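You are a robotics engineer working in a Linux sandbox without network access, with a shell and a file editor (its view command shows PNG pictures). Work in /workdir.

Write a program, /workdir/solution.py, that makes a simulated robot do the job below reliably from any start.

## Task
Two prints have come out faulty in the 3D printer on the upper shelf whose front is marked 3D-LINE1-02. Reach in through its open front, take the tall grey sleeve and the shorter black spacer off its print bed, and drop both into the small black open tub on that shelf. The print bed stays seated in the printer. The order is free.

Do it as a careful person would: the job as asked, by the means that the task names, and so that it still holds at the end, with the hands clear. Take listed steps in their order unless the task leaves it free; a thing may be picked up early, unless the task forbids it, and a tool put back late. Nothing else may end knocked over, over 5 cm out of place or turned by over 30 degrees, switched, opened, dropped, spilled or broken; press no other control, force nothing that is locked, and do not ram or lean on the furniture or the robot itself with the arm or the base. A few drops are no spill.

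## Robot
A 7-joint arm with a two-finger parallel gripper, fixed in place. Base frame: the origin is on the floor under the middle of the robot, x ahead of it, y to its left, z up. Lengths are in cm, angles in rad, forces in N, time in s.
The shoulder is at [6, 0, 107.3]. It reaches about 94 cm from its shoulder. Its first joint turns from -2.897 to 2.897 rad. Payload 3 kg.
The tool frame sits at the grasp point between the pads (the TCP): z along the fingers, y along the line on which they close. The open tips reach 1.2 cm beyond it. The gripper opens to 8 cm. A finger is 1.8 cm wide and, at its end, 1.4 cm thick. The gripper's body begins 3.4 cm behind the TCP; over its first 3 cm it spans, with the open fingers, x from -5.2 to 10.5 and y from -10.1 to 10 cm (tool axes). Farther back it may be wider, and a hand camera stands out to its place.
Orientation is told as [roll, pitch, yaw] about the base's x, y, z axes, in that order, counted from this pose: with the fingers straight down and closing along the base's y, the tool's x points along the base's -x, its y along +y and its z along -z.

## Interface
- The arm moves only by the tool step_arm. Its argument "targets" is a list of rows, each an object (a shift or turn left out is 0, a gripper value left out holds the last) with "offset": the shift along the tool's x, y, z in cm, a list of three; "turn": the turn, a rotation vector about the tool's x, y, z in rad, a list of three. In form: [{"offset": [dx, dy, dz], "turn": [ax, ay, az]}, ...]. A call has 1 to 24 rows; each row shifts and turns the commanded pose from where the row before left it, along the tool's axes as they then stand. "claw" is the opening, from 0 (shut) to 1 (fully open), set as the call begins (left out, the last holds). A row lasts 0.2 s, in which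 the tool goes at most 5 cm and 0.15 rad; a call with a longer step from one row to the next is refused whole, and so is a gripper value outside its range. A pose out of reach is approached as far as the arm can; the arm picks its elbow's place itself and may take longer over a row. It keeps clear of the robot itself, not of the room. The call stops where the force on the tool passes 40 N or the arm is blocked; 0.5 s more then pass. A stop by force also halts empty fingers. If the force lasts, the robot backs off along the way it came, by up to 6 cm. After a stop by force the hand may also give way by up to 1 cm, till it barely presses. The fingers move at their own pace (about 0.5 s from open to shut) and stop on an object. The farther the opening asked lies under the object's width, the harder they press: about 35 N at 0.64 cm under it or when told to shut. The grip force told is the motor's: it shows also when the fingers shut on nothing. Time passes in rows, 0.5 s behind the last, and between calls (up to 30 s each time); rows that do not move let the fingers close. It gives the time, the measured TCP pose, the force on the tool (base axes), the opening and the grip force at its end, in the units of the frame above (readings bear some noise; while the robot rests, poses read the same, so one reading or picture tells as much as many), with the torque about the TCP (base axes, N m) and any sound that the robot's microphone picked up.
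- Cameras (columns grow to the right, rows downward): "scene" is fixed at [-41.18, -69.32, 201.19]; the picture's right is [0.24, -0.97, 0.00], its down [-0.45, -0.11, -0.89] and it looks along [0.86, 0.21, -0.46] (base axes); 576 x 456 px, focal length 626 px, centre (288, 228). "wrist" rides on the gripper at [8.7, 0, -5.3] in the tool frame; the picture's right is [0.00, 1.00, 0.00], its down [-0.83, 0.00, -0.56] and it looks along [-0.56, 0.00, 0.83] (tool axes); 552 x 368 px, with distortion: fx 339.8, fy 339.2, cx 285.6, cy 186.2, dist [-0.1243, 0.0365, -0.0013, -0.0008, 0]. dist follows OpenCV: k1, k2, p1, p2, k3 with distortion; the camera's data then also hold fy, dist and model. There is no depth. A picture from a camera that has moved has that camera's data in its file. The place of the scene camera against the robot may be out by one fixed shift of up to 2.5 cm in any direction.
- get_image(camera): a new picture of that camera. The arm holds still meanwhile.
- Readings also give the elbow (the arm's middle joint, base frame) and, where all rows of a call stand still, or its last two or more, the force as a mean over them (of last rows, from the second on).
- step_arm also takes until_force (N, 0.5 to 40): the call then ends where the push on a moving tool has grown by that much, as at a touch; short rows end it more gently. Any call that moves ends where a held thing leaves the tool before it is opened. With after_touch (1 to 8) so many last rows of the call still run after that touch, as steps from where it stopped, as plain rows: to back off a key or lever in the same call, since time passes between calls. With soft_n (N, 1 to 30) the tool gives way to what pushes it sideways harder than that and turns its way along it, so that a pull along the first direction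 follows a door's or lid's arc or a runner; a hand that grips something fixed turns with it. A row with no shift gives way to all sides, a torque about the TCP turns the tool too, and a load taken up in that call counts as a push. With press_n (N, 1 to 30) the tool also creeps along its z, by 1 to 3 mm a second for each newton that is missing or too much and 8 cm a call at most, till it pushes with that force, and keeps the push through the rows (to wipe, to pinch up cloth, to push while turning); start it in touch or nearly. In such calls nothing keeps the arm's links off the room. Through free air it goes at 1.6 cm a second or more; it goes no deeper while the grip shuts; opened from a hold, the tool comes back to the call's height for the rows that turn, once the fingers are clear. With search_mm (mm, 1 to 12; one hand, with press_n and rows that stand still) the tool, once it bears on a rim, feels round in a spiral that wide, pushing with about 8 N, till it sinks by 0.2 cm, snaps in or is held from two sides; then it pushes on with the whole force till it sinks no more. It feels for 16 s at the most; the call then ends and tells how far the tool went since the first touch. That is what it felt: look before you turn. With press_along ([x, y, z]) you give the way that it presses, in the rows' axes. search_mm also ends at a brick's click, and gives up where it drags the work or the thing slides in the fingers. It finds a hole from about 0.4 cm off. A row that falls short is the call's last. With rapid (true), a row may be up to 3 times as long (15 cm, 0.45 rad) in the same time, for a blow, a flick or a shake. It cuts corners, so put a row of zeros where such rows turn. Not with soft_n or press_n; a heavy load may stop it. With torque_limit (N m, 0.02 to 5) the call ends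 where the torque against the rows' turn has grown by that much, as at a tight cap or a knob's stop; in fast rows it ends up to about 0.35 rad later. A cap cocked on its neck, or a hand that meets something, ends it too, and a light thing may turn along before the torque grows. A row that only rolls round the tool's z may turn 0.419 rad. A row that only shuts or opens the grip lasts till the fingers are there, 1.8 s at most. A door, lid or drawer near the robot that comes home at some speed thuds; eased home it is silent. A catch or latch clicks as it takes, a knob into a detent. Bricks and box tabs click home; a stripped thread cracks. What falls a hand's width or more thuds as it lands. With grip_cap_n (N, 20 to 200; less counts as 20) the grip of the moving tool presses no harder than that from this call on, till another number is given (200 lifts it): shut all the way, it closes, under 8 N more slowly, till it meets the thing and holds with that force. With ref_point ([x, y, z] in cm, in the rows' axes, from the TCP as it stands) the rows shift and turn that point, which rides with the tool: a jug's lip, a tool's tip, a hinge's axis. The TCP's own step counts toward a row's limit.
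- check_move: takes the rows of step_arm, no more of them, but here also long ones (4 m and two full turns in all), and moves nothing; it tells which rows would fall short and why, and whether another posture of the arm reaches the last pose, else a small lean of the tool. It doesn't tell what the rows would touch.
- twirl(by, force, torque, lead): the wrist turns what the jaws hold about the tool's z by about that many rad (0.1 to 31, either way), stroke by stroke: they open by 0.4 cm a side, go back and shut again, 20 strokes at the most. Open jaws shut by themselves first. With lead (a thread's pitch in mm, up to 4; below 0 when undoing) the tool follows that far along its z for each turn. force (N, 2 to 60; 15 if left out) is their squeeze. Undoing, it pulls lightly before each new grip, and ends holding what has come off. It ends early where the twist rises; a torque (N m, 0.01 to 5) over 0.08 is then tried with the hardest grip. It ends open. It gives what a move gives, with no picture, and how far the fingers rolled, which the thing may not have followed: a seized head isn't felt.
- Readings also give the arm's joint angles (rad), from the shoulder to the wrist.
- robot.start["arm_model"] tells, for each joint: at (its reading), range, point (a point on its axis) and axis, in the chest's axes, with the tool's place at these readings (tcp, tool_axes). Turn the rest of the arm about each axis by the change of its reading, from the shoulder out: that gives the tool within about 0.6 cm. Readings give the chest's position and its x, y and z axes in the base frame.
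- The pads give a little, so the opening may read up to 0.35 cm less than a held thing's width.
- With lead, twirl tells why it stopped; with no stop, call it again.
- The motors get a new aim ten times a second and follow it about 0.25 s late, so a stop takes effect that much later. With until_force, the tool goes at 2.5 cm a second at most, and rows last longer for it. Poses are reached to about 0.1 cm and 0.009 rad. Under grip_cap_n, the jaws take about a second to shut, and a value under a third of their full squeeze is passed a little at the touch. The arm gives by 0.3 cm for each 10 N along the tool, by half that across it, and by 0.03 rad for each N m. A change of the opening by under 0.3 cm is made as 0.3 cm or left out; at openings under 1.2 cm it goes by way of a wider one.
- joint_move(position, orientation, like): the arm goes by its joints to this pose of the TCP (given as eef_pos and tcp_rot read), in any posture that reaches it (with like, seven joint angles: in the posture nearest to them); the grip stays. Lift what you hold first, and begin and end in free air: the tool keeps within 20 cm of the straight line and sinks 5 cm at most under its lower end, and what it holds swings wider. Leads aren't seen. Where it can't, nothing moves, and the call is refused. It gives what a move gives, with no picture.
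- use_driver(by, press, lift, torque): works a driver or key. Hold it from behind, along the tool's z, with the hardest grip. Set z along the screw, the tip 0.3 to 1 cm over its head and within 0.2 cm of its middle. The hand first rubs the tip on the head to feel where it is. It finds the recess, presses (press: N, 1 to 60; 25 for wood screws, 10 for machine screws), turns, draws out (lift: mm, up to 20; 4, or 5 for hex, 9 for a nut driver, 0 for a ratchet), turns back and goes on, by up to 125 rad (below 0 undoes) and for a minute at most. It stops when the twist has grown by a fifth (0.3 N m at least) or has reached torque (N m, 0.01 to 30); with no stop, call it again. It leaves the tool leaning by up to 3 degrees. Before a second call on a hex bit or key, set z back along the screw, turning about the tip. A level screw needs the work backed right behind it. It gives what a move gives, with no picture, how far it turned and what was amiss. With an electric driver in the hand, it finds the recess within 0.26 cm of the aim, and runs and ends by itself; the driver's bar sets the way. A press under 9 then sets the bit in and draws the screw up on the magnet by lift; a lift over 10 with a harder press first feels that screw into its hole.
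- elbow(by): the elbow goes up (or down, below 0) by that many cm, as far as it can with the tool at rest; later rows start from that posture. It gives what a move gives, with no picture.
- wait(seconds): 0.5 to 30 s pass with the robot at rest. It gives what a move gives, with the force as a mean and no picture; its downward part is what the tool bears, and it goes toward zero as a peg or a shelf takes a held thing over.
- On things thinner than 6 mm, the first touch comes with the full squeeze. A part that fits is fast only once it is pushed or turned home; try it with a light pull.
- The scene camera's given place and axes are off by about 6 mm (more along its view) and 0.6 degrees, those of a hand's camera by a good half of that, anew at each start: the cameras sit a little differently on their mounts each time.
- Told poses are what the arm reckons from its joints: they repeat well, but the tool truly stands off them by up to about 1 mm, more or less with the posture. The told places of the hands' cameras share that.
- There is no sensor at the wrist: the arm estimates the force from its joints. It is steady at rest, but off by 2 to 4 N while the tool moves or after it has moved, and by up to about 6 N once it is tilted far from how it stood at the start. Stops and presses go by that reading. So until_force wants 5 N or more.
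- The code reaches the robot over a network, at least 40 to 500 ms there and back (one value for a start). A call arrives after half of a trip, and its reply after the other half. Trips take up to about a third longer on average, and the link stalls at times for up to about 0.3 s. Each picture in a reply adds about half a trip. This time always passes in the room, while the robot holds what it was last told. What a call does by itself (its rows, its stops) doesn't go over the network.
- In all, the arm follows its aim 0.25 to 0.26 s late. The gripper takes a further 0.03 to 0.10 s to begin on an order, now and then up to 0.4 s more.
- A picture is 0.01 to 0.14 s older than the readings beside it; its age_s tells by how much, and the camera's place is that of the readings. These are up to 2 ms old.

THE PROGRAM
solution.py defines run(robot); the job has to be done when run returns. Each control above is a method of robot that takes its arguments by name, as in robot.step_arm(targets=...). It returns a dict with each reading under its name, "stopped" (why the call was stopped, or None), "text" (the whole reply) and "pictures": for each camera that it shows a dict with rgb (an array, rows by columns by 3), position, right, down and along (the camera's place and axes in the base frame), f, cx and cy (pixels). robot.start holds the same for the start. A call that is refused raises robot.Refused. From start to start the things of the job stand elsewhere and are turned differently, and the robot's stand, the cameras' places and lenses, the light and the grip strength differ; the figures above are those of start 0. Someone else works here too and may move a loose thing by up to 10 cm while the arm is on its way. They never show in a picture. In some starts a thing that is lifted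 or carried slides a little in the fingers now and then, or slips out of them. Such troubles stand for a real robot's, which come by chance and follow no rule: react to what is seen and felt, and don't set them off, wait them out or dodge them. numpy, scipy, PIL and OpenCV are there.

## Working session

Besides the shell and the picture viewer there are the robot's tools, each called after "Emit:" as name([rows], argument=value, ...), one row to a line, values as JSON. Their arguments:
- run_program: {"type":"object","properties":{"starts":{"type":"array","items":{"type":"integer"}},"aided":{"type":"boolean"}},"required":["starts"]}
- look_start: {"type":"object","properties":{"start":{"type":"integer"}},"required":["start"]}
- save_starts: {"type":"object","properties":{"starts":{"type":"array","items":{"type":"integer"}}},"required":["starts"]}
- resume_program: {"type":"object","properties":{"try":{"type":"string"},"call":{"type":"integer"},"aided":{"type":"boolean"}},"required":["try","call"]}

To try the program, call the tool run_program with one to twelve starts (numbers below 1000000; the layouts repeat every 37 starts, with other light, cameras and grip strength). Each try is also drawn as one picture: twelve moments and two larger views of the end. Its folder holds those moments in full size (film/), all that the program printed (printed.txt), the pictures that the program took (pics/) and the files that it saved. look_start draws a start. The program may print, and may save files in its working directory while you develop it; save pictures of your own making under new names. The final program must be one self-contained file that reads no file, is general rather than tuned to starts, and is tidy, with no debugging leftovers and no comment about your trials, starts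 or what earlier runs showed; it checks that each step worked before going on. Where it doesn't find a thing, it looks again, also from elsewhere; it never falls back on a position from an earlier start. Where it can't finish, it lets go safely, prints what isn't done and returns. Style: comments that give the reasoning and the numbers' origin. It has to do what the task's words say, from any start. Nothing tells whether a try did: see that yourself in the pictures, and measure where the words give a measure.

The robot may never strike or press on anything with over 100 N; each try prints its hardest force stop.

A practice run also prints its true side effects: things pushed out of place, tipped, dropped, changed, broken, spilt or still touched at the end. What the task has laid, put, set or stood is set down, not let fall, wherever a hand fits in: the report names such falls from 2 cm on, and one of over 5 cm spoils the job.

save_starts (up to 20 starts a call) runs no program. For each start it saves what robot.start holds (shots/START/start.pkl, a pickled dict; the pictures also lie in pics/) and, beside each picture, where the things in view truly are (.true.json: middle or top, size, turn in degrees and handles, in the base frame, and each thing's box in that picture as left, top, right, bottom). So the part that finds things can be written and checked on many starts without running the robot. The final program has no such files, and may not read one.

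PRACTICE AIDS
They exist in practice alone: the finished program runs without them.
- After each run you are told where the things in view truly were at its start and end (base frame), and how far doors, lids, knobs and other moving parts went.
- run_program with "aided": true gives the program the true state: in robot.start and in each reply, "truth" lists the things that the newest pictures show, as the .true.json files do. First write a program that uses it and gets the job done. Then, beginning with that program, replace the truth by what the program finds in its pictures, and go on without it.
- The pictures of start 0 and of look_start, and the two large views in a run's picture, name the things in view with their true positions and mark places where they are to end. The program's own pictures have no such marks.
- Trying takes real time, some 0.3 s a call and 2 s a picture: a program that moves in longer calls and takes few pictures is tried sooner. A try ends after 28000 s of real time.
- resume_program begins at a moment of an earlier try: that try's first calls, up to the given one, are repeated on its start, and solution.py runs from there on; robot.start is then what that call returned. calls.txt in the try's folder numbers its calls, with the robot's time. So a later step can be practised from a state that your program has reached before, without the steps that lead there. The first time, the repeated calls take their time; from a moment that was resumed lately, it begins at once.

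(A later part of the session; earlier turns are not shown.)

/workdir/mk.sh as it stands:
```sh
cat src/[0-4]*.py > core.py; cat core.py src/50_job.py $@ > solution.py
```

```bash
cd /workdir && cat src/30_see.py src/32_printer.py
```

```text
# ---------------------------------------------------------------------------------------------
# Seeing: the known outlines of a thing are laid over a picture and moved till they meet its edges
# ---------------------------------------------------------------------------------------------

def strokes(corners, spacing=1.0, closed=False):
    """Edge samples along a polygon. A sample is a pair of points close together on the edge."""
    corners = np.array(list(corners) + list(corners[:1] if closed else []), float)
    samples = []
    for a, b in zip(corners, corners[1:]):
        length = np.linalg.norm(b - a)
        count = max(int(length / spacing), 1)
        points = a + (np.arange(count)[:, None] + 0.5) / count * (b - a)
        samples.append(np.stack([points, points + 0.01 * (b - a) / length], 1))
    return np.concatenate(samples)


def ring(radius, z, count=16):
    angles = 2 * np.pi * np.arange(count)[:, None] / count + (0, 0.01)
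    return np.stack([radius * np.cos(angles), radius * np.sin(angles), z + 0 * angles], -1)


def oblong(u, v, z, chamfer=0.0, spacing=1.0):
    """Edge samples of a level rectangle's sides, short of the corners by the chamfer."""
    sides = [[(end, v[0] + chamfer, z), (end, v[1] - chamfer, z)] for end in u]
    sides += [[(u[0] + chamfer, end, z), (u[1] - chamfer, end, z)] for end in v]
    return np.concatenate([strokes(side, spacing) for side in sides])


def laid(frames, samples):
    """Edge samples as they lie in each of the frames."""
    points = place(frames, samples.reshape(-1, 3))
    return points.reshape(points.shape[:-2] + samples.shape)


def flat_pose(x, y, z, yaw):
    x, y, z, yaw = np.broadcast_arrays(x, y, z, yaw)
    return pose(np.stack([x, y, z], -1), Rotation.from_rotvec(np.radians(yaw)[..., None] * UP).as_matrix())


def grid(*axes):
    return np.stack(np.meshgrid(*axes, indexing="ij"), -1).reshape(-1, len(axes))


def as_pairs(pixels):
    return np.c_[pixels.real, pixels.imag].astype(np.float32)


class Picture:
    """A picture with its camera's data and its edges. Pixels are complex: column + i * row."""

    def __init__(self, data, stand=None):
        self.stand = stand  # the tool's pose in the base frame, for a picture of the hand camera
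        self.camera = pose(data["position"], np.array([data["right"], data["down"], data["along"]]).T)
        self.lens = (data["f"], data.get("fy", data["f"]), data["cx"], data["cy"])
        self.distortion = data.get("dist", (0, 0, 0, 0, 0))
        self.rgb = np.asarray(data["rgb"], np.float32)
        self.grey = self.rgb.mean(2)
        self.free = np.ones(self.rgb.shape[:2], np.float32)
        # The root lifts the dark tub; blue less red tells the grey sleeve from the beige bed.
        root = np.sqrt(cv2.GaussianBlur(self.rgb, (0, 0), 1.2) + 4)
        planes = np.stack([root.mean(2), root[..., 2] - root[..., 0]])
        down, right = np.gradient(planes, axis=(1, 2))
        # Squaring the gradient doubles its angle, so that both signs of contrast count alike.
        squares = np.square(right + 1j * down).sum(0)
        self.edges = (squares / np.median(np.abs(squares))).astype(np.complex64)
        self.fields = {}

    def project(self, points):
        x, y, z = np.moveaxis((points - self.camera[:3, 3]) @ self.camera[:3, :3], -1, 0)
        x, y = x / np.maximum(z, 0.01), y / np.maximum(z, 0.01)
        k1, k2, p1, p2, k3 = self.distortion
        fx, fy, cx, cy = self.lens
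        r2 = x * x + y * y
        radial = 1 + r2 * (k1 + r2 * (k2 + r2 * k3))
        return (cx + fx * (x * radial + 2 * p1 * x * y + p2 * (r2 + 2 * x * x))
                + 1j * (cy + fy * (y * radial + 2 * p2 * x * y + p1 * (r2 + 2 * y * y))))

    def hide(self, centre, radius):
        """Leave out what a ball covers in the picture."""
        middle, edge = self.project(np.array([centre, centre - radius * self.camera[:3, 1]]))
        cv2.circle(self.free, (int(middle.real), int(middle.imag)), int(abs(edge - middle)) + 4, 0, -1)
        self.fields = {}

    def since(self, earlier):
        """This picture with only those edges that an earlier one from the same stand lacks."""
        points = place(self.camera, grid([-15, 0, 15], [-10, 0, 10], [28]))
        warp = cv2.findHomography(*(as_pairs(picture.project(points)) for picture in (earlier, self)))[0]
        old, free = (cv2.warpPerspective(image, warp, image.shape[::-1])
                     for image in (np.abs(earlier.edges), earlier.free))
        # Edges may be 2 pixels off their old places; up to strength 4 they are grain.
        old = np.maximum(cv2.dilate(old, np.ones((5, 5))) - 4, 0)
        news = copy.copy(self)
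        news.edges = self.edges * np.maximum(1 - 1.5 * old / (np.abs(self.edges) + 0.01), 0)
        news.free, news.fields = self.free * np.floor(free + 0.01), {}
        return news

    def trace(self, samples):
        """Pixels of edge samples and the unit normals of the edge there."""
        pixels = self.project(samples)
        tangents = pixels[..., 1] - pixels[..., 0]
        return pixels[..., 0], 1j * np.exp(1j * np.angle(tangents))

    def read(self, image, pixels):
        """Values of an image at the pixels, zero outside of it."""
        rows, columns = np.rint(pixels.imag), np.rint(pixels.real)
        inside = (rows >= 0) & (rows < image.shape[0]) & (columns >= 0) & (columns < image.shape[1])
        return inside * image[np.where(inside, rows, 0).astype(int), np.where(inside, columns, 0).astype(int)]

    def sample(self, image, pixels):
        """The same between the pixels' middles."""
        return ndimage.map_coordinates(image, [pixels.imag, pixels.real], order=1)

    def support(self, samples, blur):
        """For each sample, from -1 to 1: is there an edge of its direction within blur pixels?"""
        if blur not in self.fields:
            field = self.free * self.edges / (np.abs(self.edges) + 8)
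            self.fields[blur] = ndimage.gaussian_filter(field, blur) - ndimage.gaussian_filter(field, 3 * blur + 3)
        pixels, normals = self.trace(samples)
        return (self.read(self.fields[blur], pixels) * np.conj(normals) ** 2).real

    def meet(self, samples, reach):
        """The edge that each sample meets within reach (pixels): pixel, normal and strength."""
        pixels, normals = self.trace(samples)
        offsets = np.arange(-reach - 3, reach + 3.1, 0.25)
        across = pixels[:, None] + offsets * normals[:, None]
        edges = self.sample(self.edges, across)
        # Smoothing by 1.5 pixels merges the two sides of a thin line into its middle.
        strength = ndimage.gaussian_filter1d((edges * np.conj(normals[:, None]) ** 2).real, 6)
        peaks = (strength == ndimage.maximum_filter1d(strength, 5)) & (np.abs(offsets) <= reach)
        strength = np.maximum(strength, 0) * peaks
        best = np.argmax(np.log1p(strength) * np.exp(-0.5 * (offsets / reach) ** 2), 1)
        rows = np.arange(len(pixels))
        return across[rows, best], normals, strength[rows, best] * self.read(self.free, pixels)


def fit(pictures, outline, guess, spread, reaches):
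    """Parameters that lay outline(parameters, picture) on the edges of all the pictures.

    The spread tells how far each may be from its guess. Also gives the share of the
    outline that ends up on an edge.
    """
    guess = found = np.array(guess, float)
    for reach in reaches:
        matches = [picture.meet(outline(found, picture), reach) for picture in pictures]
        # Grain alone gives edges of strength 1 or so; clear ones weigh fully.
        weights = np.concatenate([np.clip((strength - 1) / 6, 0, 1) for _, _, strength in matches])

        def misses(parameters):
            return np.concatenate([
                ((picture.project(outline(parameters, picture)[:, 0]) - pixels) / normals).real
                for picture, (pixels, normals, _) in zip(pictures, matches)])

        for _ in range(3):
            trust = np.sqrt(weights / (1 + (4 * misses(found) / reach) ** 2))
            found = least_squares(lambda x: np.r_[trust * misses(x) / 2, (x - guess) / spread],
                                  found, method="lm", x_scale=spread).x
    return found, (weights * (np.abs(misses(found)) < 0.8 * reaches[-1])).mean()


def mirrored(corners):
    return np.concatenate([strokes(np.multiply(corners, (1, side, 1))) for side in (-1, 1)])


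# The printer's outlines: the bed, the display's lit field, the base's front and the side walls.
BODY_EDGES = np.concatenate([
    oblong((-8, 8), (-17.45, 17.45), BED_Z, chamfer=1.5),
    oblong((-15.35, -11.05), (-5.05, 5.05), 144.85, chamfer=0.2, spacing=0.5),
    mirrored([(FRONT_U, 0, 139.45), (FRONT_U, 27.7, 139.45)]),
    mirrored([(FRONT_U, 0, 144.65), (FRONT_U, 27.7, 144.65)]),
    mirrored([(-15, SIDE_V, 144.7), (-11, SIDE_V, 144.6), (-2.8, SIDE_V, 149.5), (2.3, SIDE_V, 168.5)])])
# The grid printed on the bed has 7 by 3 fields.
GRID_EDGES = np.concatenate(
    [strokes([(-4.6, v, BED_Z), (6.4, v, BED_Z)]) for v in np.linspace(-13.9, 13.9, 8)]
    + [strokes([(u, -13.9, BED_Z), (u, 13.9, BED_Z)]) for u in np.linspace(-4.6, 6.4, 4)])
# The roof with the round badge on its front.
ROOF_EDGES = np.concatenate([
    oblong((FRONT_U, 16.5), (-SIDE_V, SIDE_V), ROOF_Z, chamfer=1.5),
    mirrored([(FRONT_U, 0, 168.5), (FRONT_U, 27.7, 168.5), (FRONT_U, 27.7, ROOF_Z)]),
    mirrored([(-15, SIDE_V, 168.5), (2, SIDE_V, 168.5)]),
    laid(pose((FRONT_U, 0, 172), turned("y", 90)), ring(2.0, 0))])


# The marking 3D-LINE1-02 on the base's front: where each sign begins (v), and its strokes in mm.
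SIGNS = [
    (14.07, [(0, 25), (5, 30), (14, 30), (19, 26), (17, 18), (9, 16), (18, 13), (20, 7), (16, 0), (6, 0), (0, 6)]),
    (11.0, [(0, 0), (0, 30), (13, 30), (22, 26), (25, 16), (22, 5), (13, 0), (0, 0)]),
    (7.8, [(0, 11), (11, 11)]),
    (5.8, [(0, 31), (0, 0), (19, 0)]),
    (3.0, [(0, 31), (0, -1)]),
    (1.67, [(0, -1), (0, 31), (23, 0), (23, 31)]),
    (-1.9, [(23, 30), (0, 30), (0, 0), (24, 0)]), (-1.9, [(0, 16), (22, 16)]),
    (-5.03, [(1, 25), (11, 30), (11, 0)]), (-5.03, [(0, 0), (20, 0)]),
    (-7.6, [(0, 11), (11, 11)]),
    (-9.4, [(10, 31), (2, 27), (0, 15), (2, 3), (10, -1), (17, 3), (19, 15), (17, 27), (10, 31)]),
    (-12.17, [(0, 25), (4, 30), (13, 31), (18, 25), (16, 18), (4, 8), (0, 0), (20, 0)])]
MARKING = [strokes([(FRONT_U, v - x / 10, 140.43 + y / 10) for x, y in corners], 0.4) for v, corners in SIGNS]


def best_of(trials, score, count=1, apart=0):
    """The trials with the highest scores, each differing from the others by more than apart."""
    scores = np.concatenate([score(trials[k:k + 2000]) for k in range(0, len(trials), 2000)])
    best = []
    for _ in range(count):
        best.append(trials[np.argmax(scores)])
        scores[(np.abs(trials - best[-1]) <= apart).all(1)] = -np.inf
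    return best


def read_marking(picture, printer):
    """Shares of the marking's strokes that are darker than both sides: of all, and of the last 2."""
    samples = np.concatenate(MARKING)
    aside = 55 * np.cross(samples[:, 1] - samples[:, 0], (1, 0, 0))  # 0.55 cm, clear of the ink
    shifts = grid([0], *2 * [np.arange(-0.9, 1, 0.15)])[:, None]
    left, middle, right = (picture.sample(picture.grey, picture.project(place(printer, points + shifts)))
                           for points in (samples[:, 0] + aside, samples[:, 0], samples[:, 0] - aside))
    inked = (middle > 0) & (middle < 0.9 * np.minimum(left, right))
    inked = inked[inked.sum(1).argmax()]
    return inked.mean(), inked[-len(MARKING[-1]):].mean()


def find_printer(picture):
    """The printer's frame as the scene camera sees it, and its lead over the next best place."""
    edges = np.concatenate([BODY_EDGES, ROOF_EDGES])
    # Anywhere within the arm's reach, with its open front toward the robot. The height is free
    # because the camera's given place may be out by 3 cm.
    trials = grid(np.arange(-20, 111, 2.5), np.arange(-100, 101, 2.5), [-1.5, 1.5], np.arange(-36, 37, 4.0))
    offsets = trials[:, :2] - SHOULDER[:2]
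    trials[:, 3] += np.degrees(np.arctan2(offsets[:, 1], offsets[:, 0]))
    trials = trials[np.abs(np.linalg.norm(offsets, axis=1) - 65) < 30]

    def score(trials, blur=6):
        return picture.support(laid(flat_pose(*trials.T), edges[::4]), blur).mean(1)

    guesses = [evolve(lambda trials: score(trials, 3), guess, (2, 2, 1.5, 2), rounds=6)
               for guess in best_of(trials, score, 30, (5, 5, 5, 8))]
    results = []
    for guess, _ in sorted(guesses, key=lambda guess: -guess[1])[:12]:
        found, share = fit([picture], lambda x, _: laid(flat_pose(*x), edges), guess, (3, 3, 3, 3), (6, 3))
        results.append((found, share + read_marking(picture, flat_pose(*found))[0]))
    best, match = max(results, key=lambda result: result[1])
    rival = max([0.5] + [match for found, match in results if np.linalg.norm(found - best) > 10])
    return flat_pose(*best[:2], 0, best[3]), match - rival


def nudge(parameters):
    """A small change of pose from three shifts (cm) and three turns (degrees)."""
    return pose(parameters[:3], Rotation.from_rotvec(np.radians(parameters[3:])).as_matrix())


def register(pictures, search):
    """Where the hand camera's pictures show the printer, and how the camera sits on its mount.

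    Both are given as changes to what the pictures' camera poses assume. The printer is sought
    that many cm around. Also gives the share of the outline in view that fits.
    """
    edges = np.concatenate([BODY_EDGES, GRID_EDGES])

    def score(trials, blur):
        return sum(picture.support(laid(flat_pose(*trials.T), edges[::3]), blur).mean(1) for picture in pictures)

    def outline(x, picture):
        mount = picture.camera @ np.linalg.inv(nudge(x[3:])) @ np.linalg.inv(picture.camera)
        return laid(mount @ flat_pose(x[0], x[1], 0, x[2]), edges)

    steps = np.arange(-search, search + 0.1, 0.5)
    guesses = best_of(grid(steps, steps, [0], steps[::2]), lambda trials: score(trials, 4), 3, 1.5)
    # The mount is out by about 0.35 cm and 0.35 degrees.
    spread = np.r_[2, 2, 2, np.full(6, 0.35)]
    found, share = max((fit(pictures, outline, np.r_[u, v, yaw, np.zeros(6)], spread, (10, 5, 2.5))
                        for u, v, _, yaw in guesses), key=lambda result: result[1])
    in_view = np.mean([picture.read(picture.free, picture.project(edges[:, 0])) for picture in pictures])
    return flat_pose(*found[:2], 0, found[2]), nudge(found[3:]), share / max(in_view, 0.1)
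```

```bash
cd /workdir && cat src/34_things.py src/40_plan.py
```

```text
# ---------------------------------------------------------------------------------------------
# The loose things, in the printer's frame. Sizes are measured with the hand camera.
# ---------------------------------------------------------------------------------------------

# A print is a tube with a wider foot ring. Its frame is at its middle, z pointing to its top.
# Shade is the range of its flank's brightness against the bed's.
Kind = namedtuple("Kind", "name length radius foot_radius shade")
SLEEVE = Kind("grey sleeve", 6.4, 1.2, 1.5, (0.47, 1.5))
SPACER = Kind("black spacer", 4.0, 0.95, 1.25, (0.0, 0.5))

TUB_HALF = np.array([3.1, 4.5])  # outside, at the rim; the tub's frame is on the floor under it
TUB_WALL = 0.2
TUB_FLOOR_Z, RIM_Z = 139.3, 146.8


def floor_under(u, v):
    on_bed = (np.abs(u) < 8) & (np.abs(v) < 17.5)
    return np.where(on_bed, BED_Z, np.where((u > FRONT_U) & (np.abs(v) < SIDE_V), DECK_Z, SHELF_Z))


def tilted(u, v, z, heading, tilt):
    return flat_pose(u, v, z, heading) @ pose(axes=Rotation.from_rotvec(
        np.radians(tilt)[..., None] * (0, 1, 0)).as_matrix())


def resting(kind, u, v, heading, lying):
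    """Frames of prints that stand or lie on the bed, the printer's deck or the shelf."""
    height = np.where(lying, kind.radius + kind.foot_radius, kind.length) / 2
    return tilted(u, v, floor_under(u, v) + height, heading, 93 * lying)  # the foot props it up


def facing(frames, picture):
    """The frames spun about their z till x faces the camera, and the camera's x and z in them."""
    x, y, z = np.moveaxis(place(np.linalg.inv(frames), picture.camera[:3, 3]), -1, 0)
    return frames @ flat_pose(0, 0, 0, np.degrees(np.arctan2(y, x))), np.hypot(x, y), z


END = 32  # so many of a print's edge samples, the first ones, belong to its nearer end


def print_edges(kind, frames, picture):
    """A print's outline: the nearer end with its bore, half of the farther end and both flanks."""
    frames, _, height = facing(frames, picture)
    flanks = [strokes([(0.1, side * kind.radius, end * (kind.length / 2 - 0.3)) for end in (-1, 1)], 0.5)
              for side in (-1, 1)]
    ends = [(kind.radius - 0.03, kind.length / 2), (kind.foot_radius, -kind.length / 2)]
    views = [np.concatenate([ring(*near, 20), ring(0.48 * kind.radius, near[1], END - 20),
                             np.roll(ring(*far, 20), 5, 0)[:11], *flanks]) for near, far in (ends, ends[::-1])]
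    return np.where((height > 0)[..., None, None, None], *(laid(frames, view) for view in views))


def fit_print(kind, frame, picture, spread, axes=np.eye(3), count=None):
    """The print's frame, moved within the spread (six values, as for nudge) till it fits the
    picture, and the share of its outline in view that fits. Count limits the samples used."""
    edges = print_edges(kind, frame, picture)[:count]
    pixels = picture.project(edges[:, 0])
    near_end = as_pairs(pixels[:20])
    seen = picture.read(picture.free, pixels) > 0
    seen[END:] &= np.array([cv2.pointPolygonTest(near_end, (p.real, p.imag), True) < -3 for p in pixels[END:]], bool)
    if seen.sum() < 12:
        return frame, 0.0
    pivot = pose(frame[:3, 3], axes)

    def change(x):
        return pivot @ nudge(x) @ np.linalg.inv(pivot)

    # Its edges are rounded by about 0.1 cm, which from close by is more than 2 pixels.
    reaches = np.array([8, 4, 2.5]) * max(1, 16 / apart(picture.camera, frame)[0])
    found, share = fit([picture], lambda x, _: laid(change(x), edges[seen]), np.zeros(6), spread, reaches)
    return change(found) @ frame, share * min(seen.sum() / 20, 1)


def fit_resting(kind, frame, picture):
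    """The same for a print that keeps its height and its tilt."""
    lying = abs(frame[2, 2]) < 0.9
    return fit_print(kind, frame, picture, np.array([0.6, 0.6, 0.03, 0.1, 0.1, 10 if lying else 0.1]))


def looks_right(kind, frame, picture):
    """Is the flank as bright as this print's against the floor beside it, and not orange?"""
    frame = facing(frame, picture)[0]

    def colour(x, y):
        pixels = picture.project(place(frame, grid([x], [-y, y], np.linspace(-0.3, 0.3, 7) * kind.length)))
        return np.median([picture.read(plane, pixels) for plane in np.moveaxis(picture.rgb, 2, 0)], 1) + 1

    red, green, blue = colour(kind.radius, 0.3) / colour(0, 1.5 * kind.foot_radius)
    # The deck is about as bright as the bed, the shelf 0.43 times.
    shade = green * (0.43 if floor_under(*frame[:2, 3]) == SHELF_Z else 1)
    return kind.shade[0] < shade < kind.shade[1] and blue > 0.85 * red


def best_print(kind, picture, trials, frames, refine):
    """The frame that fits best of frames(trials), each trial beginning with u and v, and its share."""
    def score(trials):
        return picture.support(print_edges(kind, frames(trials), picture)[:, ::2], 3).mean(1)

    trials = trials[picture.read(picture.free, picture.project(frames(trials)[:, :3, 3])) > 0]
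    if len(trials) == 0:
        return None, 0.0
    others = np.full(trials.shape[1] - 2, 45)
    return max((refine(frames(guess)) for guess in best_of(trials, score, 8, np.r_[1.2, 1.2, others])),
               key=lambda result: result[1])


def find_on_bed(kind, picture):
    """A print that stands on the bed: its frame and the share of its outline that fits."""
    def refine(frame):
        frame, share = fit_resting(kind, frame, picture)
        return frame, share * looks_right(kind, frame, picture)

    trials = grid(np.arange(-7.8, 8, 0.3), np.arange(-17.3, 17.5, 0.3), [0], [0])
    return best_print(kind, picture, trials, lambda trials: resting(kind, *trials.T), refine)


def find_fallen(kind, news):
    """The same for a print that stands or lies anywhere in or before the printer.

    Many straight edges there would fit a lying print, so the picture must hold new edges only.
    """
    results = [best_print(kind, news, grid(np.arange(-26.5, 8, step), np.arange(-44, 29, step), headings, [lying]),
                          lambda trials: resting(kind, *trials.T), lambda frame: fit_resting(kind, frame, news))
               for lying, step, headings in ((0, 0.4, [0]), (1, 0.6, np.arange(0, 360, 20)))]
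    return max(results, key=lambda result: result[1])


def find_held(kind, frame, picture):
    """A held print, which may have slid down in the jaws. The camera sees only its upper end."""
    spread = np.array([0.2, 0.2, 0.4, 1, 1, 1])
    found, share = max((fit_print(kind, moved(frame, -slide * UP), picture, spread, count=END)
                        for slide in (0, 0.7, 1.4)), key=lambda result: result[1])
    return found if share > 0.7 else frame


def find_in_tub(picture, tub):
    """The sleeve where it stands in the tub, or None. Only its upper end catches the light."""
    trials = grid(np.arange(-2, 2.1, 0.2), np.arange(-3.4, 3.5, 0.2), [TUB_FLOOR_Z + SLEEVE.length / 2], [0])

    def score(trials):
        return picture.support(print_edges(SLEEVE, tub @ flat_pose(*trials.T), picture)[:, :END], 2).mean(1)

    spread = np.array([0.6, 0.6, 0.3, 6, 6, 0.1])
    frame, share = max((fit_print(SLEEVE, tub @ flat_pose(*guess), picture, spread, count=END)
                        for guess in best_of(trials, score, 3, 0.8)), key=lambda result: result[1])
    return frame if share > 0.5 else None


def find_perched(kind, picture, tub):
    """A print that has come to rest across the tub's mouth: its frame and the share that fits."""
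    trials = grid(np.arange(-3.5, 3.6, 0.5), np.arange(-5, 5.1, 0.5), RIM_Z + np.array([0, 1.2]),
                  np.arange(0, 360, 20), [0, 30, 60, 90, 120])
    spread = np.array([0.6, 0.6, 0.4, 12, 12, 12])
    return best_print(kind, picture, trials, lambda trials: tub @ tilted(*trials.T),
                      lambda frame: fit_print(kind, frame, picture, spread))


def rounded(half, z, radius):
    """Edge samples of a level rectangle with round corners."""
    arcs = ring(radius, z, 12) @ turned("z", 15).T
    return np.concatenate([oblong((-half[0], half[0]), (-half[1], half[1]), z, radius, 0.5),
                           arcs + np.sign(arcs[:, :1]) * np.r_[np.subtract(half, radius), 0]])


TUB_RIM = rounded(TUB_HALF - TUB_WALL / 2, RIM_Z, 0.6)


def find_tub(pictures, former=None):
    """The tub's frame on the shelf beside the printer, or None if no place clearly fits best."""
    def score(trials):
        return sum(picture.support(laid(flat_pose(*trials.T), TUB_RIM[::2]), 2.5).mean(1) for picture in pictures)

    def refine(u, v, _, yaw):
        (u, v, yaw), share = fit(pictures, lambda x, _: laid(flat_pose(x[0], x[1], 0, x[2]), TUB_RIM),
                                 (u, v, yaw), (1, 1, 8), (10, 5, 2.5))
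        return flat_pose(u, v, 0, yaw), share

    def same(a, b):
        return np.linalg.norm(a[:2, 3] - b[:2, 3]) < 1.2 and abs(a[:2, 0] @ b[:2, 0]) > 0.98

    trials = grid(np.arange(-25, 6, 0.4), np.arange(-45, -31, 0.4), [0], np.arange(0, 180, 6))
    guesses = best_of(trials, score, 10, (1.2, 1.2, 0, 15))
    if former is not None:
        guesses.append((*former[:3, 3], np.degrees(np.arctan2(former[1, 0], former[0, 0]))))
    results = [refine(*guess) for guess in guesses]
    if former is not None:  # where it stood before, less evidence will do
        results = [(frame, share + 0.15 * same(frame, former)) for frame, share in results]
    best, share = max(results, key=lambda result: result[1])
    rival = max([0.35] + [share for frame, share in results if not same(frame, best)])
    return best if share > rival + 0.12 else None


# ---------------------------------------------------------------------------------------------
# Where the hand looks from, takes a print and leaves it
# ---------------------------------------------------------------------------------------------

CAMERA_IN_TOOL = np.array([8.7, 0.0, -5.3])
LIFT = 0.7  # clears the bed, and leaves the camera its room under the roof


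def print_box(kind, frame):
    return frame, np.array([kind.foot_radius, kind.foot_radius, kind.length / 2])


def tub_boxes(tub):
    """The tub's four walls."""
    (x, y), z = TUB_HALF, (SHELF_Z, RIM_Z)
    walls = [box((side * x, side * (x - TUB_WALL)), (-y, y), z) for side in (-1, 1)]
    walls += [box((-x, x), (side * y, side * (y - TUB_WALL)), z) for side in (-1, 1)]
    return [(tub @ frame, half) for frame, half in walls]


def print_balls(kind, frame):
    """Balls inside a print's outline, along its axis."""
    reach = kind.length / 2 - kind.radius
    centres = place(frame, np.linspace(-reach, reach, 4)[:, None] * UP)
    return [(*centre, kind.radius) for centre in centres]


def backed(tools, way, slope=0.0):
    """The poses drawn back against the way that the fingers point, level or rising by the slope."""
    ahead = tools[..., :3, 2] * (1, 1, 0)
    ahead /= np.linalg.norm(ahead, axis=-1, keepdims=True)
    slope = np.radians(slope)[..., None]
    return moved(tools, way * (np.sin(slope) * UP - np.cos(slope) * ahead))


def seated(frame):
    """A print's frame, in the tool's, once the jaws have centred it and squared it up."""
    axis = frame[:3, 2]
    square = axis * ((0, 1, 0) if abs(axis[1]) > 0.7 else (1, 0, 1))
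    turn = Rotation.from_rotvec(np.cross(axis, square / np.linalg.norm(square)))
    return pose(frame[:3, 3] * (1, 0, 1), turn.as_matrix() @ frame[:3, :3])


def plan_view(arm, target, distance, yaw, pitch):
    """A pose near the wished one from which the hand camera sees the target over the fingers."""
    wish, spread = np.array([distance, yaw, pitch, 0, 8]), np.array([4, 15, 8, 8, 5])

    def moves(trials):
        distance, yaw, pitch, aside, below = trials.T
        # The camera's axis dips 34 degrees more than the fingers do.
        sight = hand((0, 0, 0), yaw + aside, pitch + 34 - below)[:, :3, 2]
        stand = hand(target - distance[:, None] * sight, yaw, pitch) @ pose(-CAMERA_IN_TOOL)
        return [stand], -np.square((trials - wish) / spread).sum(1) / 2, np.inf

    return arm.choose([Family(moves, wish, spread, arm.opening)], 2.0, "look").stops


def plan_grip(arm, kind, frame):
    """The best grip of a print: a stop 7 cm before it, one just over the grip, and the grip.

    On the bed the hand comes in level, as the roof leaves the camera only about 2 cm; a dip near
    27 degrees keeps the gripper's body off the bed and the wrist under the roof. Where reach or
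    room run short, the print is taken nearer its top and nearer the fingertips.
    """
    axis = frame[:3, 2] * (1 if frame[2, 2] > 0 else -1)
    easy_yaw, standing = arm.bearing(frame[:3, 3]) / 2, axis[2] > 0.95

    def family(width, play, wish, spread, reach):
        """Trials hold yaw, pitch, the place along the axis, how far the TCP stays short of the
        axis, and the slope of the way in. Reach limits how far each may be from the wish."""
        def moves(trials):
            trials = np.clip(trials, *(np.add(wish, side) for side in np.transpose(reach)))
            yaw, pitch, along, short, slope = trials.T
            # Over a lying print the TCP stays 0.7 cm higher, so that the tips clear the floor.
            grips = hand(frame[:3, 3] + along[:, None] * axis + (not standing) * 0.7 * UP, yaw, pitch)
            grips = moved(grips, -short[:, None] * grips[:, :3, 2])
            above = moved(grips, LIFT * UP)
            value = play - np.square((trials - wish) / spread).sum(1) / 6 - np.square((yaw - easy_yaw) / 60)
            return [backed(above, 7, slope), above, grips], value, np.inf

        return Family(moves, wish, spread, min(width + play, 8))

    if standing:
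        # At most, the pads cover the top centimetre and their ends pass the axis by 0.5 cm.
        reach = [(-90, 90), (-30, 40), (-1.5, kind.length / 2 - 1.2), (0, 0.7), (0, 60)]
        grips = [(2 * kind.radius, (easy_yaw, 27, 1, 0, 0), (15, 6, 0.4, 0.2, 8), reach)]
    else:
        # The jaws close level, across its flanks or its ends, and square it up by 10 degrees.
        heading, grips = np.degrees(np.arctan2(axis[1], axis[0])), []
        for width, turn, along in ((2 * kind.radius, 0, kind.length / 4), (kind.length, 90, 0)):
            yaw = easy_yaw + (heading + turn - easy_yaw + 90) % 180 - 90
            reach = [(-10, 10), (-30, 40), (-along, along), (0, 0.2), (-35, 40)]
            grips.append((width, (yaw, 45, 0, 0, 35), (4, 12, 0.5, 0.1, 15), reach))
    families = [family(width, play, *rest) for width, *rest in grips for play in (3.6, 1.6)]
    return arm.choose(families, 1.0, f"grip the {kind.name}")


def plan_release(arm, kind, held, tub, toward, occupied):
    """Stops that bring the held print into the tub's mouth: before it, over it and in it.

    The print goes to the end that lies toward the given direction, and keeps off the occupied
    places, which are the tops of prints that stand in the tub.
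    """
    spine = place(held, np.array([-0.5, 0, 0.5])[:, None] * kind.length * UP)  # foot, middle, top
    radii = np.array([kind.foot_radius, kind.radius, kind.radius])
    end, to_tub = np.sign(tub[:3, 1] @ toward), np.linalg.inv(tub)

    def moves(trials):
        tools = hand(trials[:, :3], *trials[:, 3:].T)
        points, axis = place(to_tub @ tools, spine), (to_tub @ tools @ held)[:, :3, 2]
        across = np.sqrt(1 - np.clip(axis, -1, 1) ** 2)  # how far a ring reaches along each axis
        lean, to_wall = across[:, 2], TUB_HALF - TUB_WALL - np.abs(points[..., :2])
        margins = (to_wall - radii[:, None] * across[:, None, :2]).min(-1)
        # The upper end may overhang the rim: with the middle well inside, the print tips in.
        margins[np.arange(len(tools)), np.where(axis[:, 2] > 0, 2, 0)] += kind.radius + 1.5 * lean
        margins[:, 1] = to_wall[:, 1].min(-1) - kind.radius
        margin = margins.min(-1)
        for top in occupied:  # a touch on its edge does no harm, as the print glances off inward
            distances = np.linalg.norm(points[..., :2] - place(to_tub, top)[:2], axis=-1)
            margin = np.minimum(margin, (distances - radii).min(-1) - SLEEVE.radius + 0.5)
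        lowest = points[..., 2].min(-1) - lean * kind.foot_radius
        over = moved(tools, np.maximum(RIM_Z + 1.2 - lowest, 0.1)[:, None] * UP)
        # A centimetre of margin comes first; then a short fall, an upright print, the wished end.
        value = 8 * (np.minimum(margin, 1.1) + 0.1 * margin - 0.1 * points[:, 1, 2] - 2 * lean ** 2
                     + 0.3 * end * points[:, 1, 1] * (not occupied))
        return [backed(moved(over, 1.5 * UP), 6), over, tools], value, margin - 0.3

    families = [Family(moves, (*place(tub, (0, y, RIM_Z + 3)), yaw, 28, 0), (1, 1, 1, 12, 8, 8), arm.opening)
                for y, yaw in ((-end, -50), (end, -35), (end, -65))]
    return arm.choose(families, 0.8, "get over the tub").stops
```

```bash
cd /workdir && cat devlog.py data.py logsheet.py t30.py; ls runs | tail -5
```

```text
# ---- development logger (not part of the final program)
import pickle, sys
np.set_printoptions(suppress=True, precision=2, linewidth=200)
_run = run
class _Spy:
    def __init__(s, robot):
        s.r = robot; s.start = robot.start; s.Refused = robot.Refused; s.log = []; s.last = robot.start; s.job = None
    def __getattr__(s, name):
        f = getattr(s.r, name)
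        def g(**k):
            r = f(**k)
            if name == 'get_image':
                j = s.job; fr = sys._getframe(1); tags = []
                while fr and len(tags) < 3: tags.append(fr.f_code.co_name); fr = fr.f_back
                t = r.get('truth'); t = t if isinstance(t, list) or t is None else t['things']
                s.log.append(dict(tag='<'.join(tags[1:]), cam=r['pictures'][k['camera']], truth=t, G=j.arm.printer, mount=j.mount, load=j.arm.load, held=j.held and (j.held[0].name, j.held[1]),
                                  tub=j.tub, reading={a: b for a, b in s.last.items() if a not in ('pictures', 'truth')}))
            else:
                s.last = r
                if r.get('stopped') or 'sound' in r: print('  !', r.get('stopped'), r.get('sound'), 't', r['clock'], s.job.arm.tool[:3, 3], 'now', (np.linalg.inv(s.job.arm.printer) @ [*r['eef_pos'], 1])[:3])
            return r
        return g
_init = Job.__init__
def _new(self, robot):
    robot.job = self; _init(self, robot)
Job.__init__ = _new
def run(robot):
    spy = _Spy(robot)
    try: _run(spy)
    finally: pickle.dump(spy.log, open('log.pkl', 'wb'))
import glob,pickle,json,numpy as np,cv2,dev,os
from core import *
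def truthW(things):
    o,a=dev.frame_from_truth(things);return pose(o,dev.rz(a))
def scenes():
    out=[]
    for s in sorted(int(x) for x in os.listdir('shots')):
        d,t=dev.load(s);out.append((s,d['pictures']['scene'],truthW(t)))
    for f in sorted(glob.glob('runs/01[12]_start*/log.pkl')):
        d=os.path.dirname(f);c=json.load(open(d+'/pics/000_scene.json'));c['rgb']=cv2.imread(d+'/pics/000_scene.png')[:,:,::-1]
        out.append((int(d.split('start')[1]),c,pickle.load(open(f,'rb'))[0]['W']))
    return out
def logs(pat='runs/01[12]_start*/log.pkl'):
    for f in sorted(glob.glob(pat)):
        yield int(f.split('start')[1].split('/')[0]),pickle.load(open(f,'rb'))
def things(e):
    W=e['W'];inv=np.linalg.inv(W);K={};yaw=np.degrees(np.arctan2(W[1,0],W[0,0]))
    for x in e['truth']:
        p=place(inv,x['centre'])
        if x['name']=='purge tub':K['tub']=(p,(x['yaw']-yaw+90)%180-90)
        elif x['name']=='printed sleeve':K['sleeve']=(p,x['tilt'])
        elif x['name']=='printed spacer' and p[1]<34:K['spacer']=(p,x['tilt'])
    return K
def draw(pic,samples,z=2,g=.55,col=(0,0,255),im=None):
    if im is None: im=cv2.resize((255*(pic.rgb/255)**g).astype(np.uint8)[:,:,::-1],None,fx=z,fy=z,interpolation=cv2.INTER_CUBIC)
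    for p in pic.project(samples.reshape(-1,2,3)[:,0]):
        if abs(p)<2000: cv2.circle(im,(int(((p.real+.5)*z-.5)*8),int(((p.imag+.5)*z-.5)*8)),8,col,-1,cv2.LINE_AA,3)
    return im
def fingers(p,e,G,held=None):
    r=e['reading'];T=np.linalg.inv(G)@pose(r['eef_pos'],Rotation.from_euler("xyz", r["tcp_rot"]).as_matrix() @ FINGERS_DOWN)
    balls=np.array(finger_balls(r['grip_width']))
    for b in balls:
        c=place(T,b[:3]);q=p.project(c);rad=1.25*abs(p.project(c+b[3]*p.camera[:3,1]*-1)-q)
        cv2.circle(p.free,(int(q.real),int(q.imag)),int(rad),0,-1)
    if r['grip_width']<2.5 and r['grip_width']>1:
        cv2.circle(p.free,(280,335),70,0,-1)
    return T
_R={}
def registered(log,s):
    """pictures in the estimated printer frame; returns pictures, G"""
    f='reg.pkl';R=pickle.load(open(f,'rb')) if os.path.exists(f) else {}
    W=log[0]['W']
    def pics(G,mount,es):
        P=[]
        for e in es:
            p=Picture(e['cam']);p.camera=np.linalg.inv(G)@p.camera@mount;p.tool=fingers(p,e,G);P.append(p)
        return P
    if s not in R:
        D,mount,sh=register(pics(W,np.eye(4),log[:4]),0.5);R[s]=(W@D,mount);pickle.dump(R,open(f,'wb'))
    G,mount=R[s];es=[e for e in log if 'dist' in e['cam']]
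    return es,pics(G,mount,es),G
def truth_in(e,G):
    return things(dict(e,W=G))
def newlog(d):
    log=pickle.load(open(f'runs/{d}/log.pkl','rb'));return [e for e in log if 'dist' in e['cam']]
def toolof(e):
    r=e['reading'];return np.linalg.inv(e['G'])@pose(r['eef_pos'],Rotation.from_euler("xyz", r["tcp_rot"]).as_matrix() @ FINGERS_DOWN)
def picof(e,hide=True):
    p=Picture(e['cam']);p.camera=np.linalg.inv(e['G'])@p.camera@e['mount'];T=toolof(e)
    if hide:
        for b in finger_balls(e['reading']['grip_width'])+e['load']: p.hide(place(T,b[:3]),1.15*b[3])
    return p
def sheet(ims,name='view/s.png',n=3):
    ims=list(ims)
    while len(ims)%n:ims.append(ims[0]*0)
    cv2.imwrite(name,np.vstack([np.hstack(ims[i:i+n]) for i in range(0,len(ims),n)]))
class _R: pass
_MODEL=pickle.load(open('shots/0/start.pkl','rb'))['arm_model']
def armof(e):
    r=_R();r.start=dict(e['reading'],arm_model=_MODEL);a=Arm(r);a.printer=e['G'];a.opening=e['reading']['grip_width'];a.load=e['load'];return a
def explain(arm,post):
    """which ball / box / joint limits the slack"""
    balls,frames=arm.balls(),link_frames(post);out=[]
    for b in balls:
        c=place(frames[int(b[0])],b[1:4]);cp=place(np.linalg.inv(arm.printer),c)
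        for j,bx in enumerate(FURNITURE+arm.things):
            out.append((float(gaps(cp[None],[bx])[0]-b[4]-b[5]),tuple(b[:4]),j))
        out.append((float(gaps(c[None],MAST)[0]-b[4]-b[5]),tuple(b[:4]),'mast'))
    ts=np.minimum(post-arm.limits[:,0],arm.limits[:,1]-post);out.append((25*(ts.min()-.04),'joint',int(ts.argmin())))
    out.sort(key=lambda x:x[0]);return [(round(a,2),tuple(float(x) for x in b) if b!='joint' else b,c) for a,b,c in out[:3]]
def ypr(T):
    level = np.array([[0.0, 0.0, 1.0], [0.0, -1.0, 0.0], [1.0, 0.0, 0.0]])
    return Rotation.from_matrix(T[:3,:3]@level.T).as_euler('ZYX',degrees=True)
import sys,pickle,numpy as np,cv2,dev
log=pickle.load(open(f'runs/{sys.argv[1]}/log.pkl','rb'))
sel=[e for e in log if e['cam']['rgb'].shape[1]==552]
if len(sys.argv)>2: sel=[sel[int(k)] for k in sys.argv[2].split(',')]
g=float(sys.argv[3]) if len(sys.argv)>3 else 0.55
ims=[]
for e in sel:
    im=dev.show(e['cam'],g);cv2.putText(im,e['tag'],(5,20),0,0.7,(0,255,255),2);ims.append(im)
while len(ims)%3:ims.append(ims[0]*0)
cv2.imwrite('view/s.png',np.vstack([np.hstack(ims[i:i+3]) for i in range(0,len(ims),3)]))
print([e['tag'] for e in log])
from data import *
import sys,time
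from multiprocessing import Pool
np.set_printoptions(suppress=True,precision=2,linewidth=200)
E=pickle.load(open('est.pkl','rb'))
def f(s):
    d,t=dev.load(s if os.path.exists(f'shots/{s}') else s%37);G,W=E[s]
    class R:start=d
    a=Arm(R);a.printer=G;a.things=[box((-24, 6), (-44, -30), (SHELF_Z, RIM_Z))];got=[]
    a.follow=lambda way,step=2,guard=None:got.append(way)
    t0=time.time()
    try:a.unfold()
    except Trouble as e: return print(s,s%37,'FAIL',flush=True)
    way=line([a.tool,*got[0]],3.0);sl,post=a.foresee(way[None]);a.printer=W;tr=a.slack(post)[0];k=tr.argmin()
    print(s,s%37,'est %.1f true %.1f at %d/%d'%(sl.min(),tr.min(),k,len(tr)),explain(a,post[0,k])[0],post[0,-1],'%.0fs'%(time.time()-t0),tr[::4].round(0).astype(int) if len(sys.argv)>1 else '',flush=True)
if __name__=='__main__':
    Pool(2).map(f,[int(x) for x in sys.argv[1:]] or sorted(E,key=lambda s:(s%37,s)),1)
017_start44
017_start45
017_start46
017_start47
017_start48
```

```bash
cd /workdir && ls -t runs | head -5; sh mk.sh devlog.py; python -c "import solution"; wc -l solution.py
```

```text
017_start47
017_start40
017_start38
017_start48
017_start44
1430 solution.py
```

Emit:
run_program(starts=[68,73,74,45,64,67], aided=true)

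```text
start 68: the program ran to its end; ended at 163 s after 55 calls; force stops 0; side effects: none; picture: runs/018_start68/film.png
truly, at the start (base frame, cm): printed sleeve middle [47.0, -20.0, 151.7], turned -90.0 degrees; purge tub middle [35.1, -57.4, 142.8], turned 130.0 degrees; printed spacer middle [46.5, -11.0, 150.5], turned -90.0 degrees; upper right printer start key middle [35.0, -38.4, 141.7], slid to -0.0 (shut 0.0, open 0.2); upper right printer bed-down key middle [35.0, -43.2, 141.7], slid to -0.0 (shut 0.0, open 0.2); upper right printer power switch middle [34.7, 5.2, 142.0], turned to 11.0 degrees (shut -11.0, open 11.0); print bed middle [51.5, -18.6, 148.1], turned -90.0 degrees; upper right printer bed lift middle [55.1, -18.6, 146.6], slid to -0.0 (shut -0.2, open 16.9); upper right printer middle [51.5, -18.6, 157.2], turned -90.0 degrees
truly, at the end (base frame, cm): printed sleeve middle [35.5, -58.6, 140.7], turned -49.0 degrees; purge tub middle [35.2, -57.3, 142.8], turned 129.0 degrees; printed spacer middle [37.0, -54.8, 142.8], turned -130.0 degrees; upper right printer start key middle [35.0, -38.4, 141.7], slid to -0.0 (shut 0.0, open 0.2); upper right printer bed-down key middle [35.0, -43.2, 141.7], slid to -0.0 (shut 0.0, open 0.2); upper right printer top lid middle [50.3, -18.6, 175.2], turned to -0.0 degrees (shut 0.0, open 100.0); print bed middle [51.5, -18.6, 148.1], turned -90.0 degrees; upper right printer middle [51.5, -18.6, 157.2], turned -90.0 degrees; upper right printer bed lift middle [55.1, -18.6, 146.6], slid to -0.0 (shut -0.2, open 16.9); upper right printer power switch middle [34.7, 5.2, 142.0], turned to 11.0 degrees (shut -11.0, open 11.0)
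truly, parts that move: upper right printer start key slides from 0 (shut) to 2 (open) mm: -0 at the start, -0 to -0 on the way, -0 at the end; upper right printer bed-down key slides from 0 (shut) to 2 (open) mm: -0 at the start, -0 to -0 on the way, -0 at the end; upper right printer power switch turns from -11 (shut) to 11 (open) degrees: 11 at the start, 11 to 11 on the way, 11 at the end; upper right printer bed lift slides from -2 (shut) to 169 (open) mm: -0 at the start, -0 to -0 on the way, -0 at the end; upper right printer top lid turns from 0 (shut) to 100 (open) degrees: -0 at the start, -0 to -0 on the way, -0 at the end

start 73: the program ran to its end; ended at 160 s after 57 calls; force stops 0; side effects: none; picture: runs/018_start73/film.png
truly, at the start (base frame, cm): printed sleeve middle [57.0, 0.0, 151.7], turned -90.0 degrees; purge tub middle [52.6, -36.7, 142.8], turned -72.0 degrees; printed spacer middle [56.5, 9.0, 150.5], turned -90.0 degrees; upper right printer start key middle [45.0, -18.4, 141.7], slid to -0.0 (shut 0.0, open 0.2); upper right printer bed-down key middle [45.0, -23.2, 141.7], slid to -0.0 (shut 0.0, open 0.2); print bed middle [61.5, 1.4, 148.1], turned -90.0 degrees; upper right printer bed lift middle [65.1, 1.4, 146.6], slid to -0.0 (shut -0.2, open 16.9)
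truly, at the end (base frame, cm): purge tub middle [51.2, -37.2, 142.8], turned -72.0 degrees; upper right printer start key middle [45.0, -18.4, 141.7], slid to -0.0 (shut 0.0, open 0.2); upper right printer bed-down key middle [45.0, -23.2, 141.7], slid to -0.0 (shut 0.0, open 0.2); upper right printer top lid middle [60.3, 1.4, 175.2], turned to -0.0 degrees (shut 0.0, open 100.0); print bed middle [61.5, 1.4, 148.1], turned -90.0 degrees; upper right printer middle [61.5, 1.4, 157.2], turned -90.0 degrees; upper right printer bed lift middle [65.1, 1.4, 146.6], slid to -0.0 (shut -0.2, open 16.9)
truly, parts that move: upper right printer start key slides from 0 (shut) to 2 (open) mm: -0 at the start, -0 to -0 on the way, -0 at the end; upper right printer bed-down key slides from 0 (shut) to 2 (open) mm: -0 at the start, -0 to -0 on the way, -0 at the end; upper right printer bed lift slides from -2 (shut) to 169 (open) mm: -0 at the start, -0 to -0 on the way, -0 at the end; upper right printer top lid turns from 0 (shut) to 100 (open) degrees: -0 at the start, -0 to -0 on the way, -0 at the end; upper right printer power switch turns from -11 (shut) to 11 (open) degrees: 11 at the start, 11 to 11 on the way, 11 at the end

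start 74: the program ran to its end; ended at 189 s after 63 calls; force stops 0; side effects: none; picture: runs/018_start74/film.png
truly, at the start (base frame, cm): printed sleeve middle [47.4, -54.4, 151.7], turned -135.0 degrees; purge tub middle [18.2, -79.1, 142.8], turned 44.0 degrees; printed spacer middle [53.4, -47.7, 150.5], turned -135.0 degrees; printed spacer middle [63.6, -17.0, 140.9], turned -135.0 degrees; upper right printer power switch middle [56.5, -27.9, 142.0], turned to 11.0 degrees (shut -11.0, open 11.0); upper right dry box latch middle [80.2, -6.5, 165.0], turned to 0.0 degrees (shut 0.0, open 80.0)
truly, at the end (base frame, cm): printed sleeve middle [15.6, -77.0, 142.5], turned 165.0 degrees; purge tub middle [17.2, -78.6, 142.8], turned 50.0 degrees; upper right printer start key middle [25.9, -59.0, 141.7], slid to -0.0 (shut 0.0, open 0.2); upper right printer bed-down key middle [22.5, -62.4, 141.7], slid to -0.0 (shut 0.0, open 0.2); upper right printer top lid middle [50.7, -55.8, 175.2], turned to -0.0 degrees (shut 0.0, open 100.0); print bed middle [51.5, -56.6, 148.1], turned -135.0 degrees; upper right printer middle [51.5, -56.6, 157.2], turned -135.0 degrees; upper right printer bed lift middle [54.1, -59.2, 146.6], slid to -0.0 (shut -0.2, open 16.9)
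truly, parts that move: upper right printer power switch turns from -11 (shut) to 11 (open) degrees: 11 at the start, 11 to 11 on the way, 11 at the end; upper right dry box latch turns from 0 (shut) to 80 (open) degrees: 0 at the start, 0 to 0 on the way, 0 at the end; upper right printer top lid turns from 0 (shut) to 100 (open) degrees: -0 at the start, -0 to -0 on the way, -0 at the end; upper right printer start key slides from 0 (shut) to 2 (open) mm: -0 at the start, -0 to -0 on the way, -0 at the end; upper right printer bed lift slides from -2 (shut) to 169 (open) mm: -0 at the start, -0 to -0 on the way, -0 at the end; upper right printer bed-down key slides from 0 (shut) to 2 (open) mm: -0 at the start, -0 to -0 on the way, -0 at the end
Trying again: the black spacer is no longer where it was.

start 45: the program ran to its end; ended at 190 s after 58 calls; force stops 0; side effects: none; picture: runs/018_start45/film.png
truly, at the start (base frame, cm): printed sleeve middle [47.0, -10.0, 151.7], turned -90.0 degrees; purge tub middle [38.8, -47.1, 142.8], turned -46.0 degrees; printed spacer middle [46.5, -1.0, 150.5], turned -90.0 degrees; lower right printer top lid middle [53.0, 2.1, 91.0], turned to -0.0 degrees (shut 0.0, open 100.0); lower right printer middle [54.2, 2.1, 73.0], turned -90.0 degrees; upper right printer power switch middle [34.7, 15.2, 142.0], turned to 11.0 degrees (shut -11.0, open 11.0)
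truly, at the end (base frame, cm): printed sleeve middle [40.2, -47.5, 140.7], turned -19.0 degrees; purge tub middle [39.1, -47.0, 142.8], turned -46.0 degrees; printed spacer middle [40.0, -44.7, 143.0], turned -144.0 degrees; upper right printer start key middle [35.0, -28.4, 141.7], slid to -0.0 (shut 0.0, open 0.2); upper right printer bed-down key middle [35.0, -33.2, 141.7], slid to -0.0 (shut 0.0, open 0.2); upper right printer top lid middle [50.3, -8.6, 175.2], turned to -0.0 degrees (shut 0.0, open 100.0); print bed middle [51.5, -8.6, 148.1], turned -90.0 degrees; upper right printer middle [51.5, -8.6, 157.2], turned -90.0 degrees; upper right printer bed lift middle [55.1, -8.6, 146.6], slid to 0.0 (shut -0.2, open 16.9)
truly, parts that move: lower right printer top lid turns from 0 (shut) to 100 (open) degrees: -0 at the start, -0 to -0 on the way, -0 at the end; upper right printer power switch turns from -11 (shut) to 11 (open) degrees: 11 at the start, 11 to 11 on the way, 11 at the end; upper right printer start key slides from 0 (shut) to 2 (open) mm: -0 at the start, -0 to -0 on the way, -0 at the end; upper right printer bed-down key slides from 0 (shut) to 2 (open) mm: -0 at the start, -0 to -0 on the way, -0 at the end; upper right printer top lid turns from 0 (shut) to 100 (open) degrees: -0 at the start, -0 to -0 on the way, -0 at the end; upper right printer bed lift slides from -2 (shut) to 169 (open) mm: -0 at the start, -0 to -0 on the way, 0 at the end

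start 64: the program ran to its end; ended at 160 s after 53 calls; force stops 0; side effects: none; picture: runs/018_start64/film.png
truly, at the start (base frame, cm): printed sleeve middle [62.0, -5.0, 151.7], turned -90.0 degrees; purge tub middle [53.8, -42.4, 142.8], turned 32.0 degrees; printed spacer middle [61.5, 4.0, 150.5], turned -90.0 degrees; upper right printer start key middle [50.0, -23.4, 141.7], slid to -0.0 (shut 0.0, open 0.2); upper right printer bed-down key middle [50.0, -28.2, 141.7], slid to -0.0 (shut 0.0, open 0.2); print bed middle [66.5, -3.6, 148.1], turned -90.0 degrees; upper right printer bed lift middle [70.1, -3.6, 146.6], slid to -0.0 (shut -0.2, open 16.9); upper right printer middle [66.5, -3.6, 157.2], turned -90.0 degrees
truly, at the end (base frame, cm): printed sleeve middle [54.4, -41.1, 142.5], turned -167.0 degrees; purge tub middle [54.0, -42.1, 142.8], turned 33.0 degrees; printed spacer middle [54.3, -44.0, 141.3], turned -167.0 degrees; upper right printer start key middle [50.0, -23.4, 141.7], slid to -0.0 (shut 0.0, open 0.2); upper right printer bed-down key middle [50.0, -28.2, 141.7], slid to -0.0 (shut 0.0, open 0.2); upper right printer top lid middle [65.3, -3.6, 175.2], turned to -0.0 degrees (shut 0.0, open 100.0); print bed middle [66.5, -3.6, 148.1], turned -90.0 degrees; upper right printer middle [66.5, -3.6, 157.2], turned -90.0 degrees; upper right printer bed lift middle [70.1, -3.6, 146.6], slid to -0.0 (shut -0.2, open 16.9)
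truly, parts that move: upper right printer start key slides from 0 (shut) to 2 (open) mm: -0 at the start, -0 to -0 on the way, -0 at the end; upper right printer bed-down key slides from 0 (shut) to 2 (open) mm: -0 at the start, -0 to -0 on the way, -0 at the end; upper right printer bed lift slides from -2 (shut) to 169 (open) mm: -0 at the start, -0 to -0 on the way, -0 at the end; upper right printer top lid turns from 0 (shut) to 100 (open) degrees: -0 at the start, -0 to -0 on the way, -0 at the end

start 67: the program ran to its end; ended at 250 s after 92 calls; force stops 0; side effects: none; picture: runs/018_start67/film.png
truly, at the start (base frame, cm): printed sleeve middle [57.0, -10.0, 151.7], turned -90.0 degrees; purge tub middle [49.0, -46.7, 142.8], turned 3.0 degrees; printed spacer middle [56.5, -1.0, 150.5], turned -90.0 degrees; upper right printer power switch middle [44.7, 15.2, 142.0], turned to 11.0 degrees (shut -11.0, open 11.0); printed spacer middle [42.0, 28.0, 140.9], turned -90.0 degrees
truly, at the end (base frame, cm): printed sleeve middle [49.6, -45.7, 140.6], turned 169.0 degrees; purge tub middle [48.9, -46.1, 142.8], turned 4.0 degrees; printed spacer middle [47.9, -44.0, 143.1], turned -133.0 degrees; upper right printer start key middle [45.0, -28.4, 141.7], slid to -0.0 (shut 0.0, open 0.2); upper right printer bed-down key middle [45.0, -33.2, 141.7], slid to -0.0 (shut 0.0, open 0.2); upper right printer top lid middle [60.3, -8.6, 175.2], turned to -0.0 degrees (shut 0.0, open 100.0); print bed middle [61.5, -8.6, 148.1], turned -90.0 degrees; upper right printer middle [61.5, -8.6, 157.2], turned -90.0 degrees; upper right printer bed lift middle [65.1, -8.6, 146.6], slid to -0.0 (shut -0.2, open 16.9)
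truly, parts that move: upper right printer power switch turns from -11 (shut) to 11 (open) degrees: 11 at the start, 11 to 11 on the way, 11 at the end; upper right printer start key slides from 0 (shut) to 2 (open) mm: -0 at the start, -0 to -0 on the way, -0 at the end; upper right printer bed-down key slides from 0 (shut) to 2 (open) mm: -0 at the start, -0 to -0 on the way, -0 at the end; upper right printer bed lift slides from -2 (shut) to 169 (open) mm: -0 at the start, -0 to -0 on the way, -0 at the end; upper right printer top lid turns from 0 (shut) to 100 (open) degrees: -0 at the start, -0 to -0 on the way, -0 at the end
Trying again: the tub or the print doesn't stay in its place.
Trying again: the tub or the print doesn't stay in its place.
```

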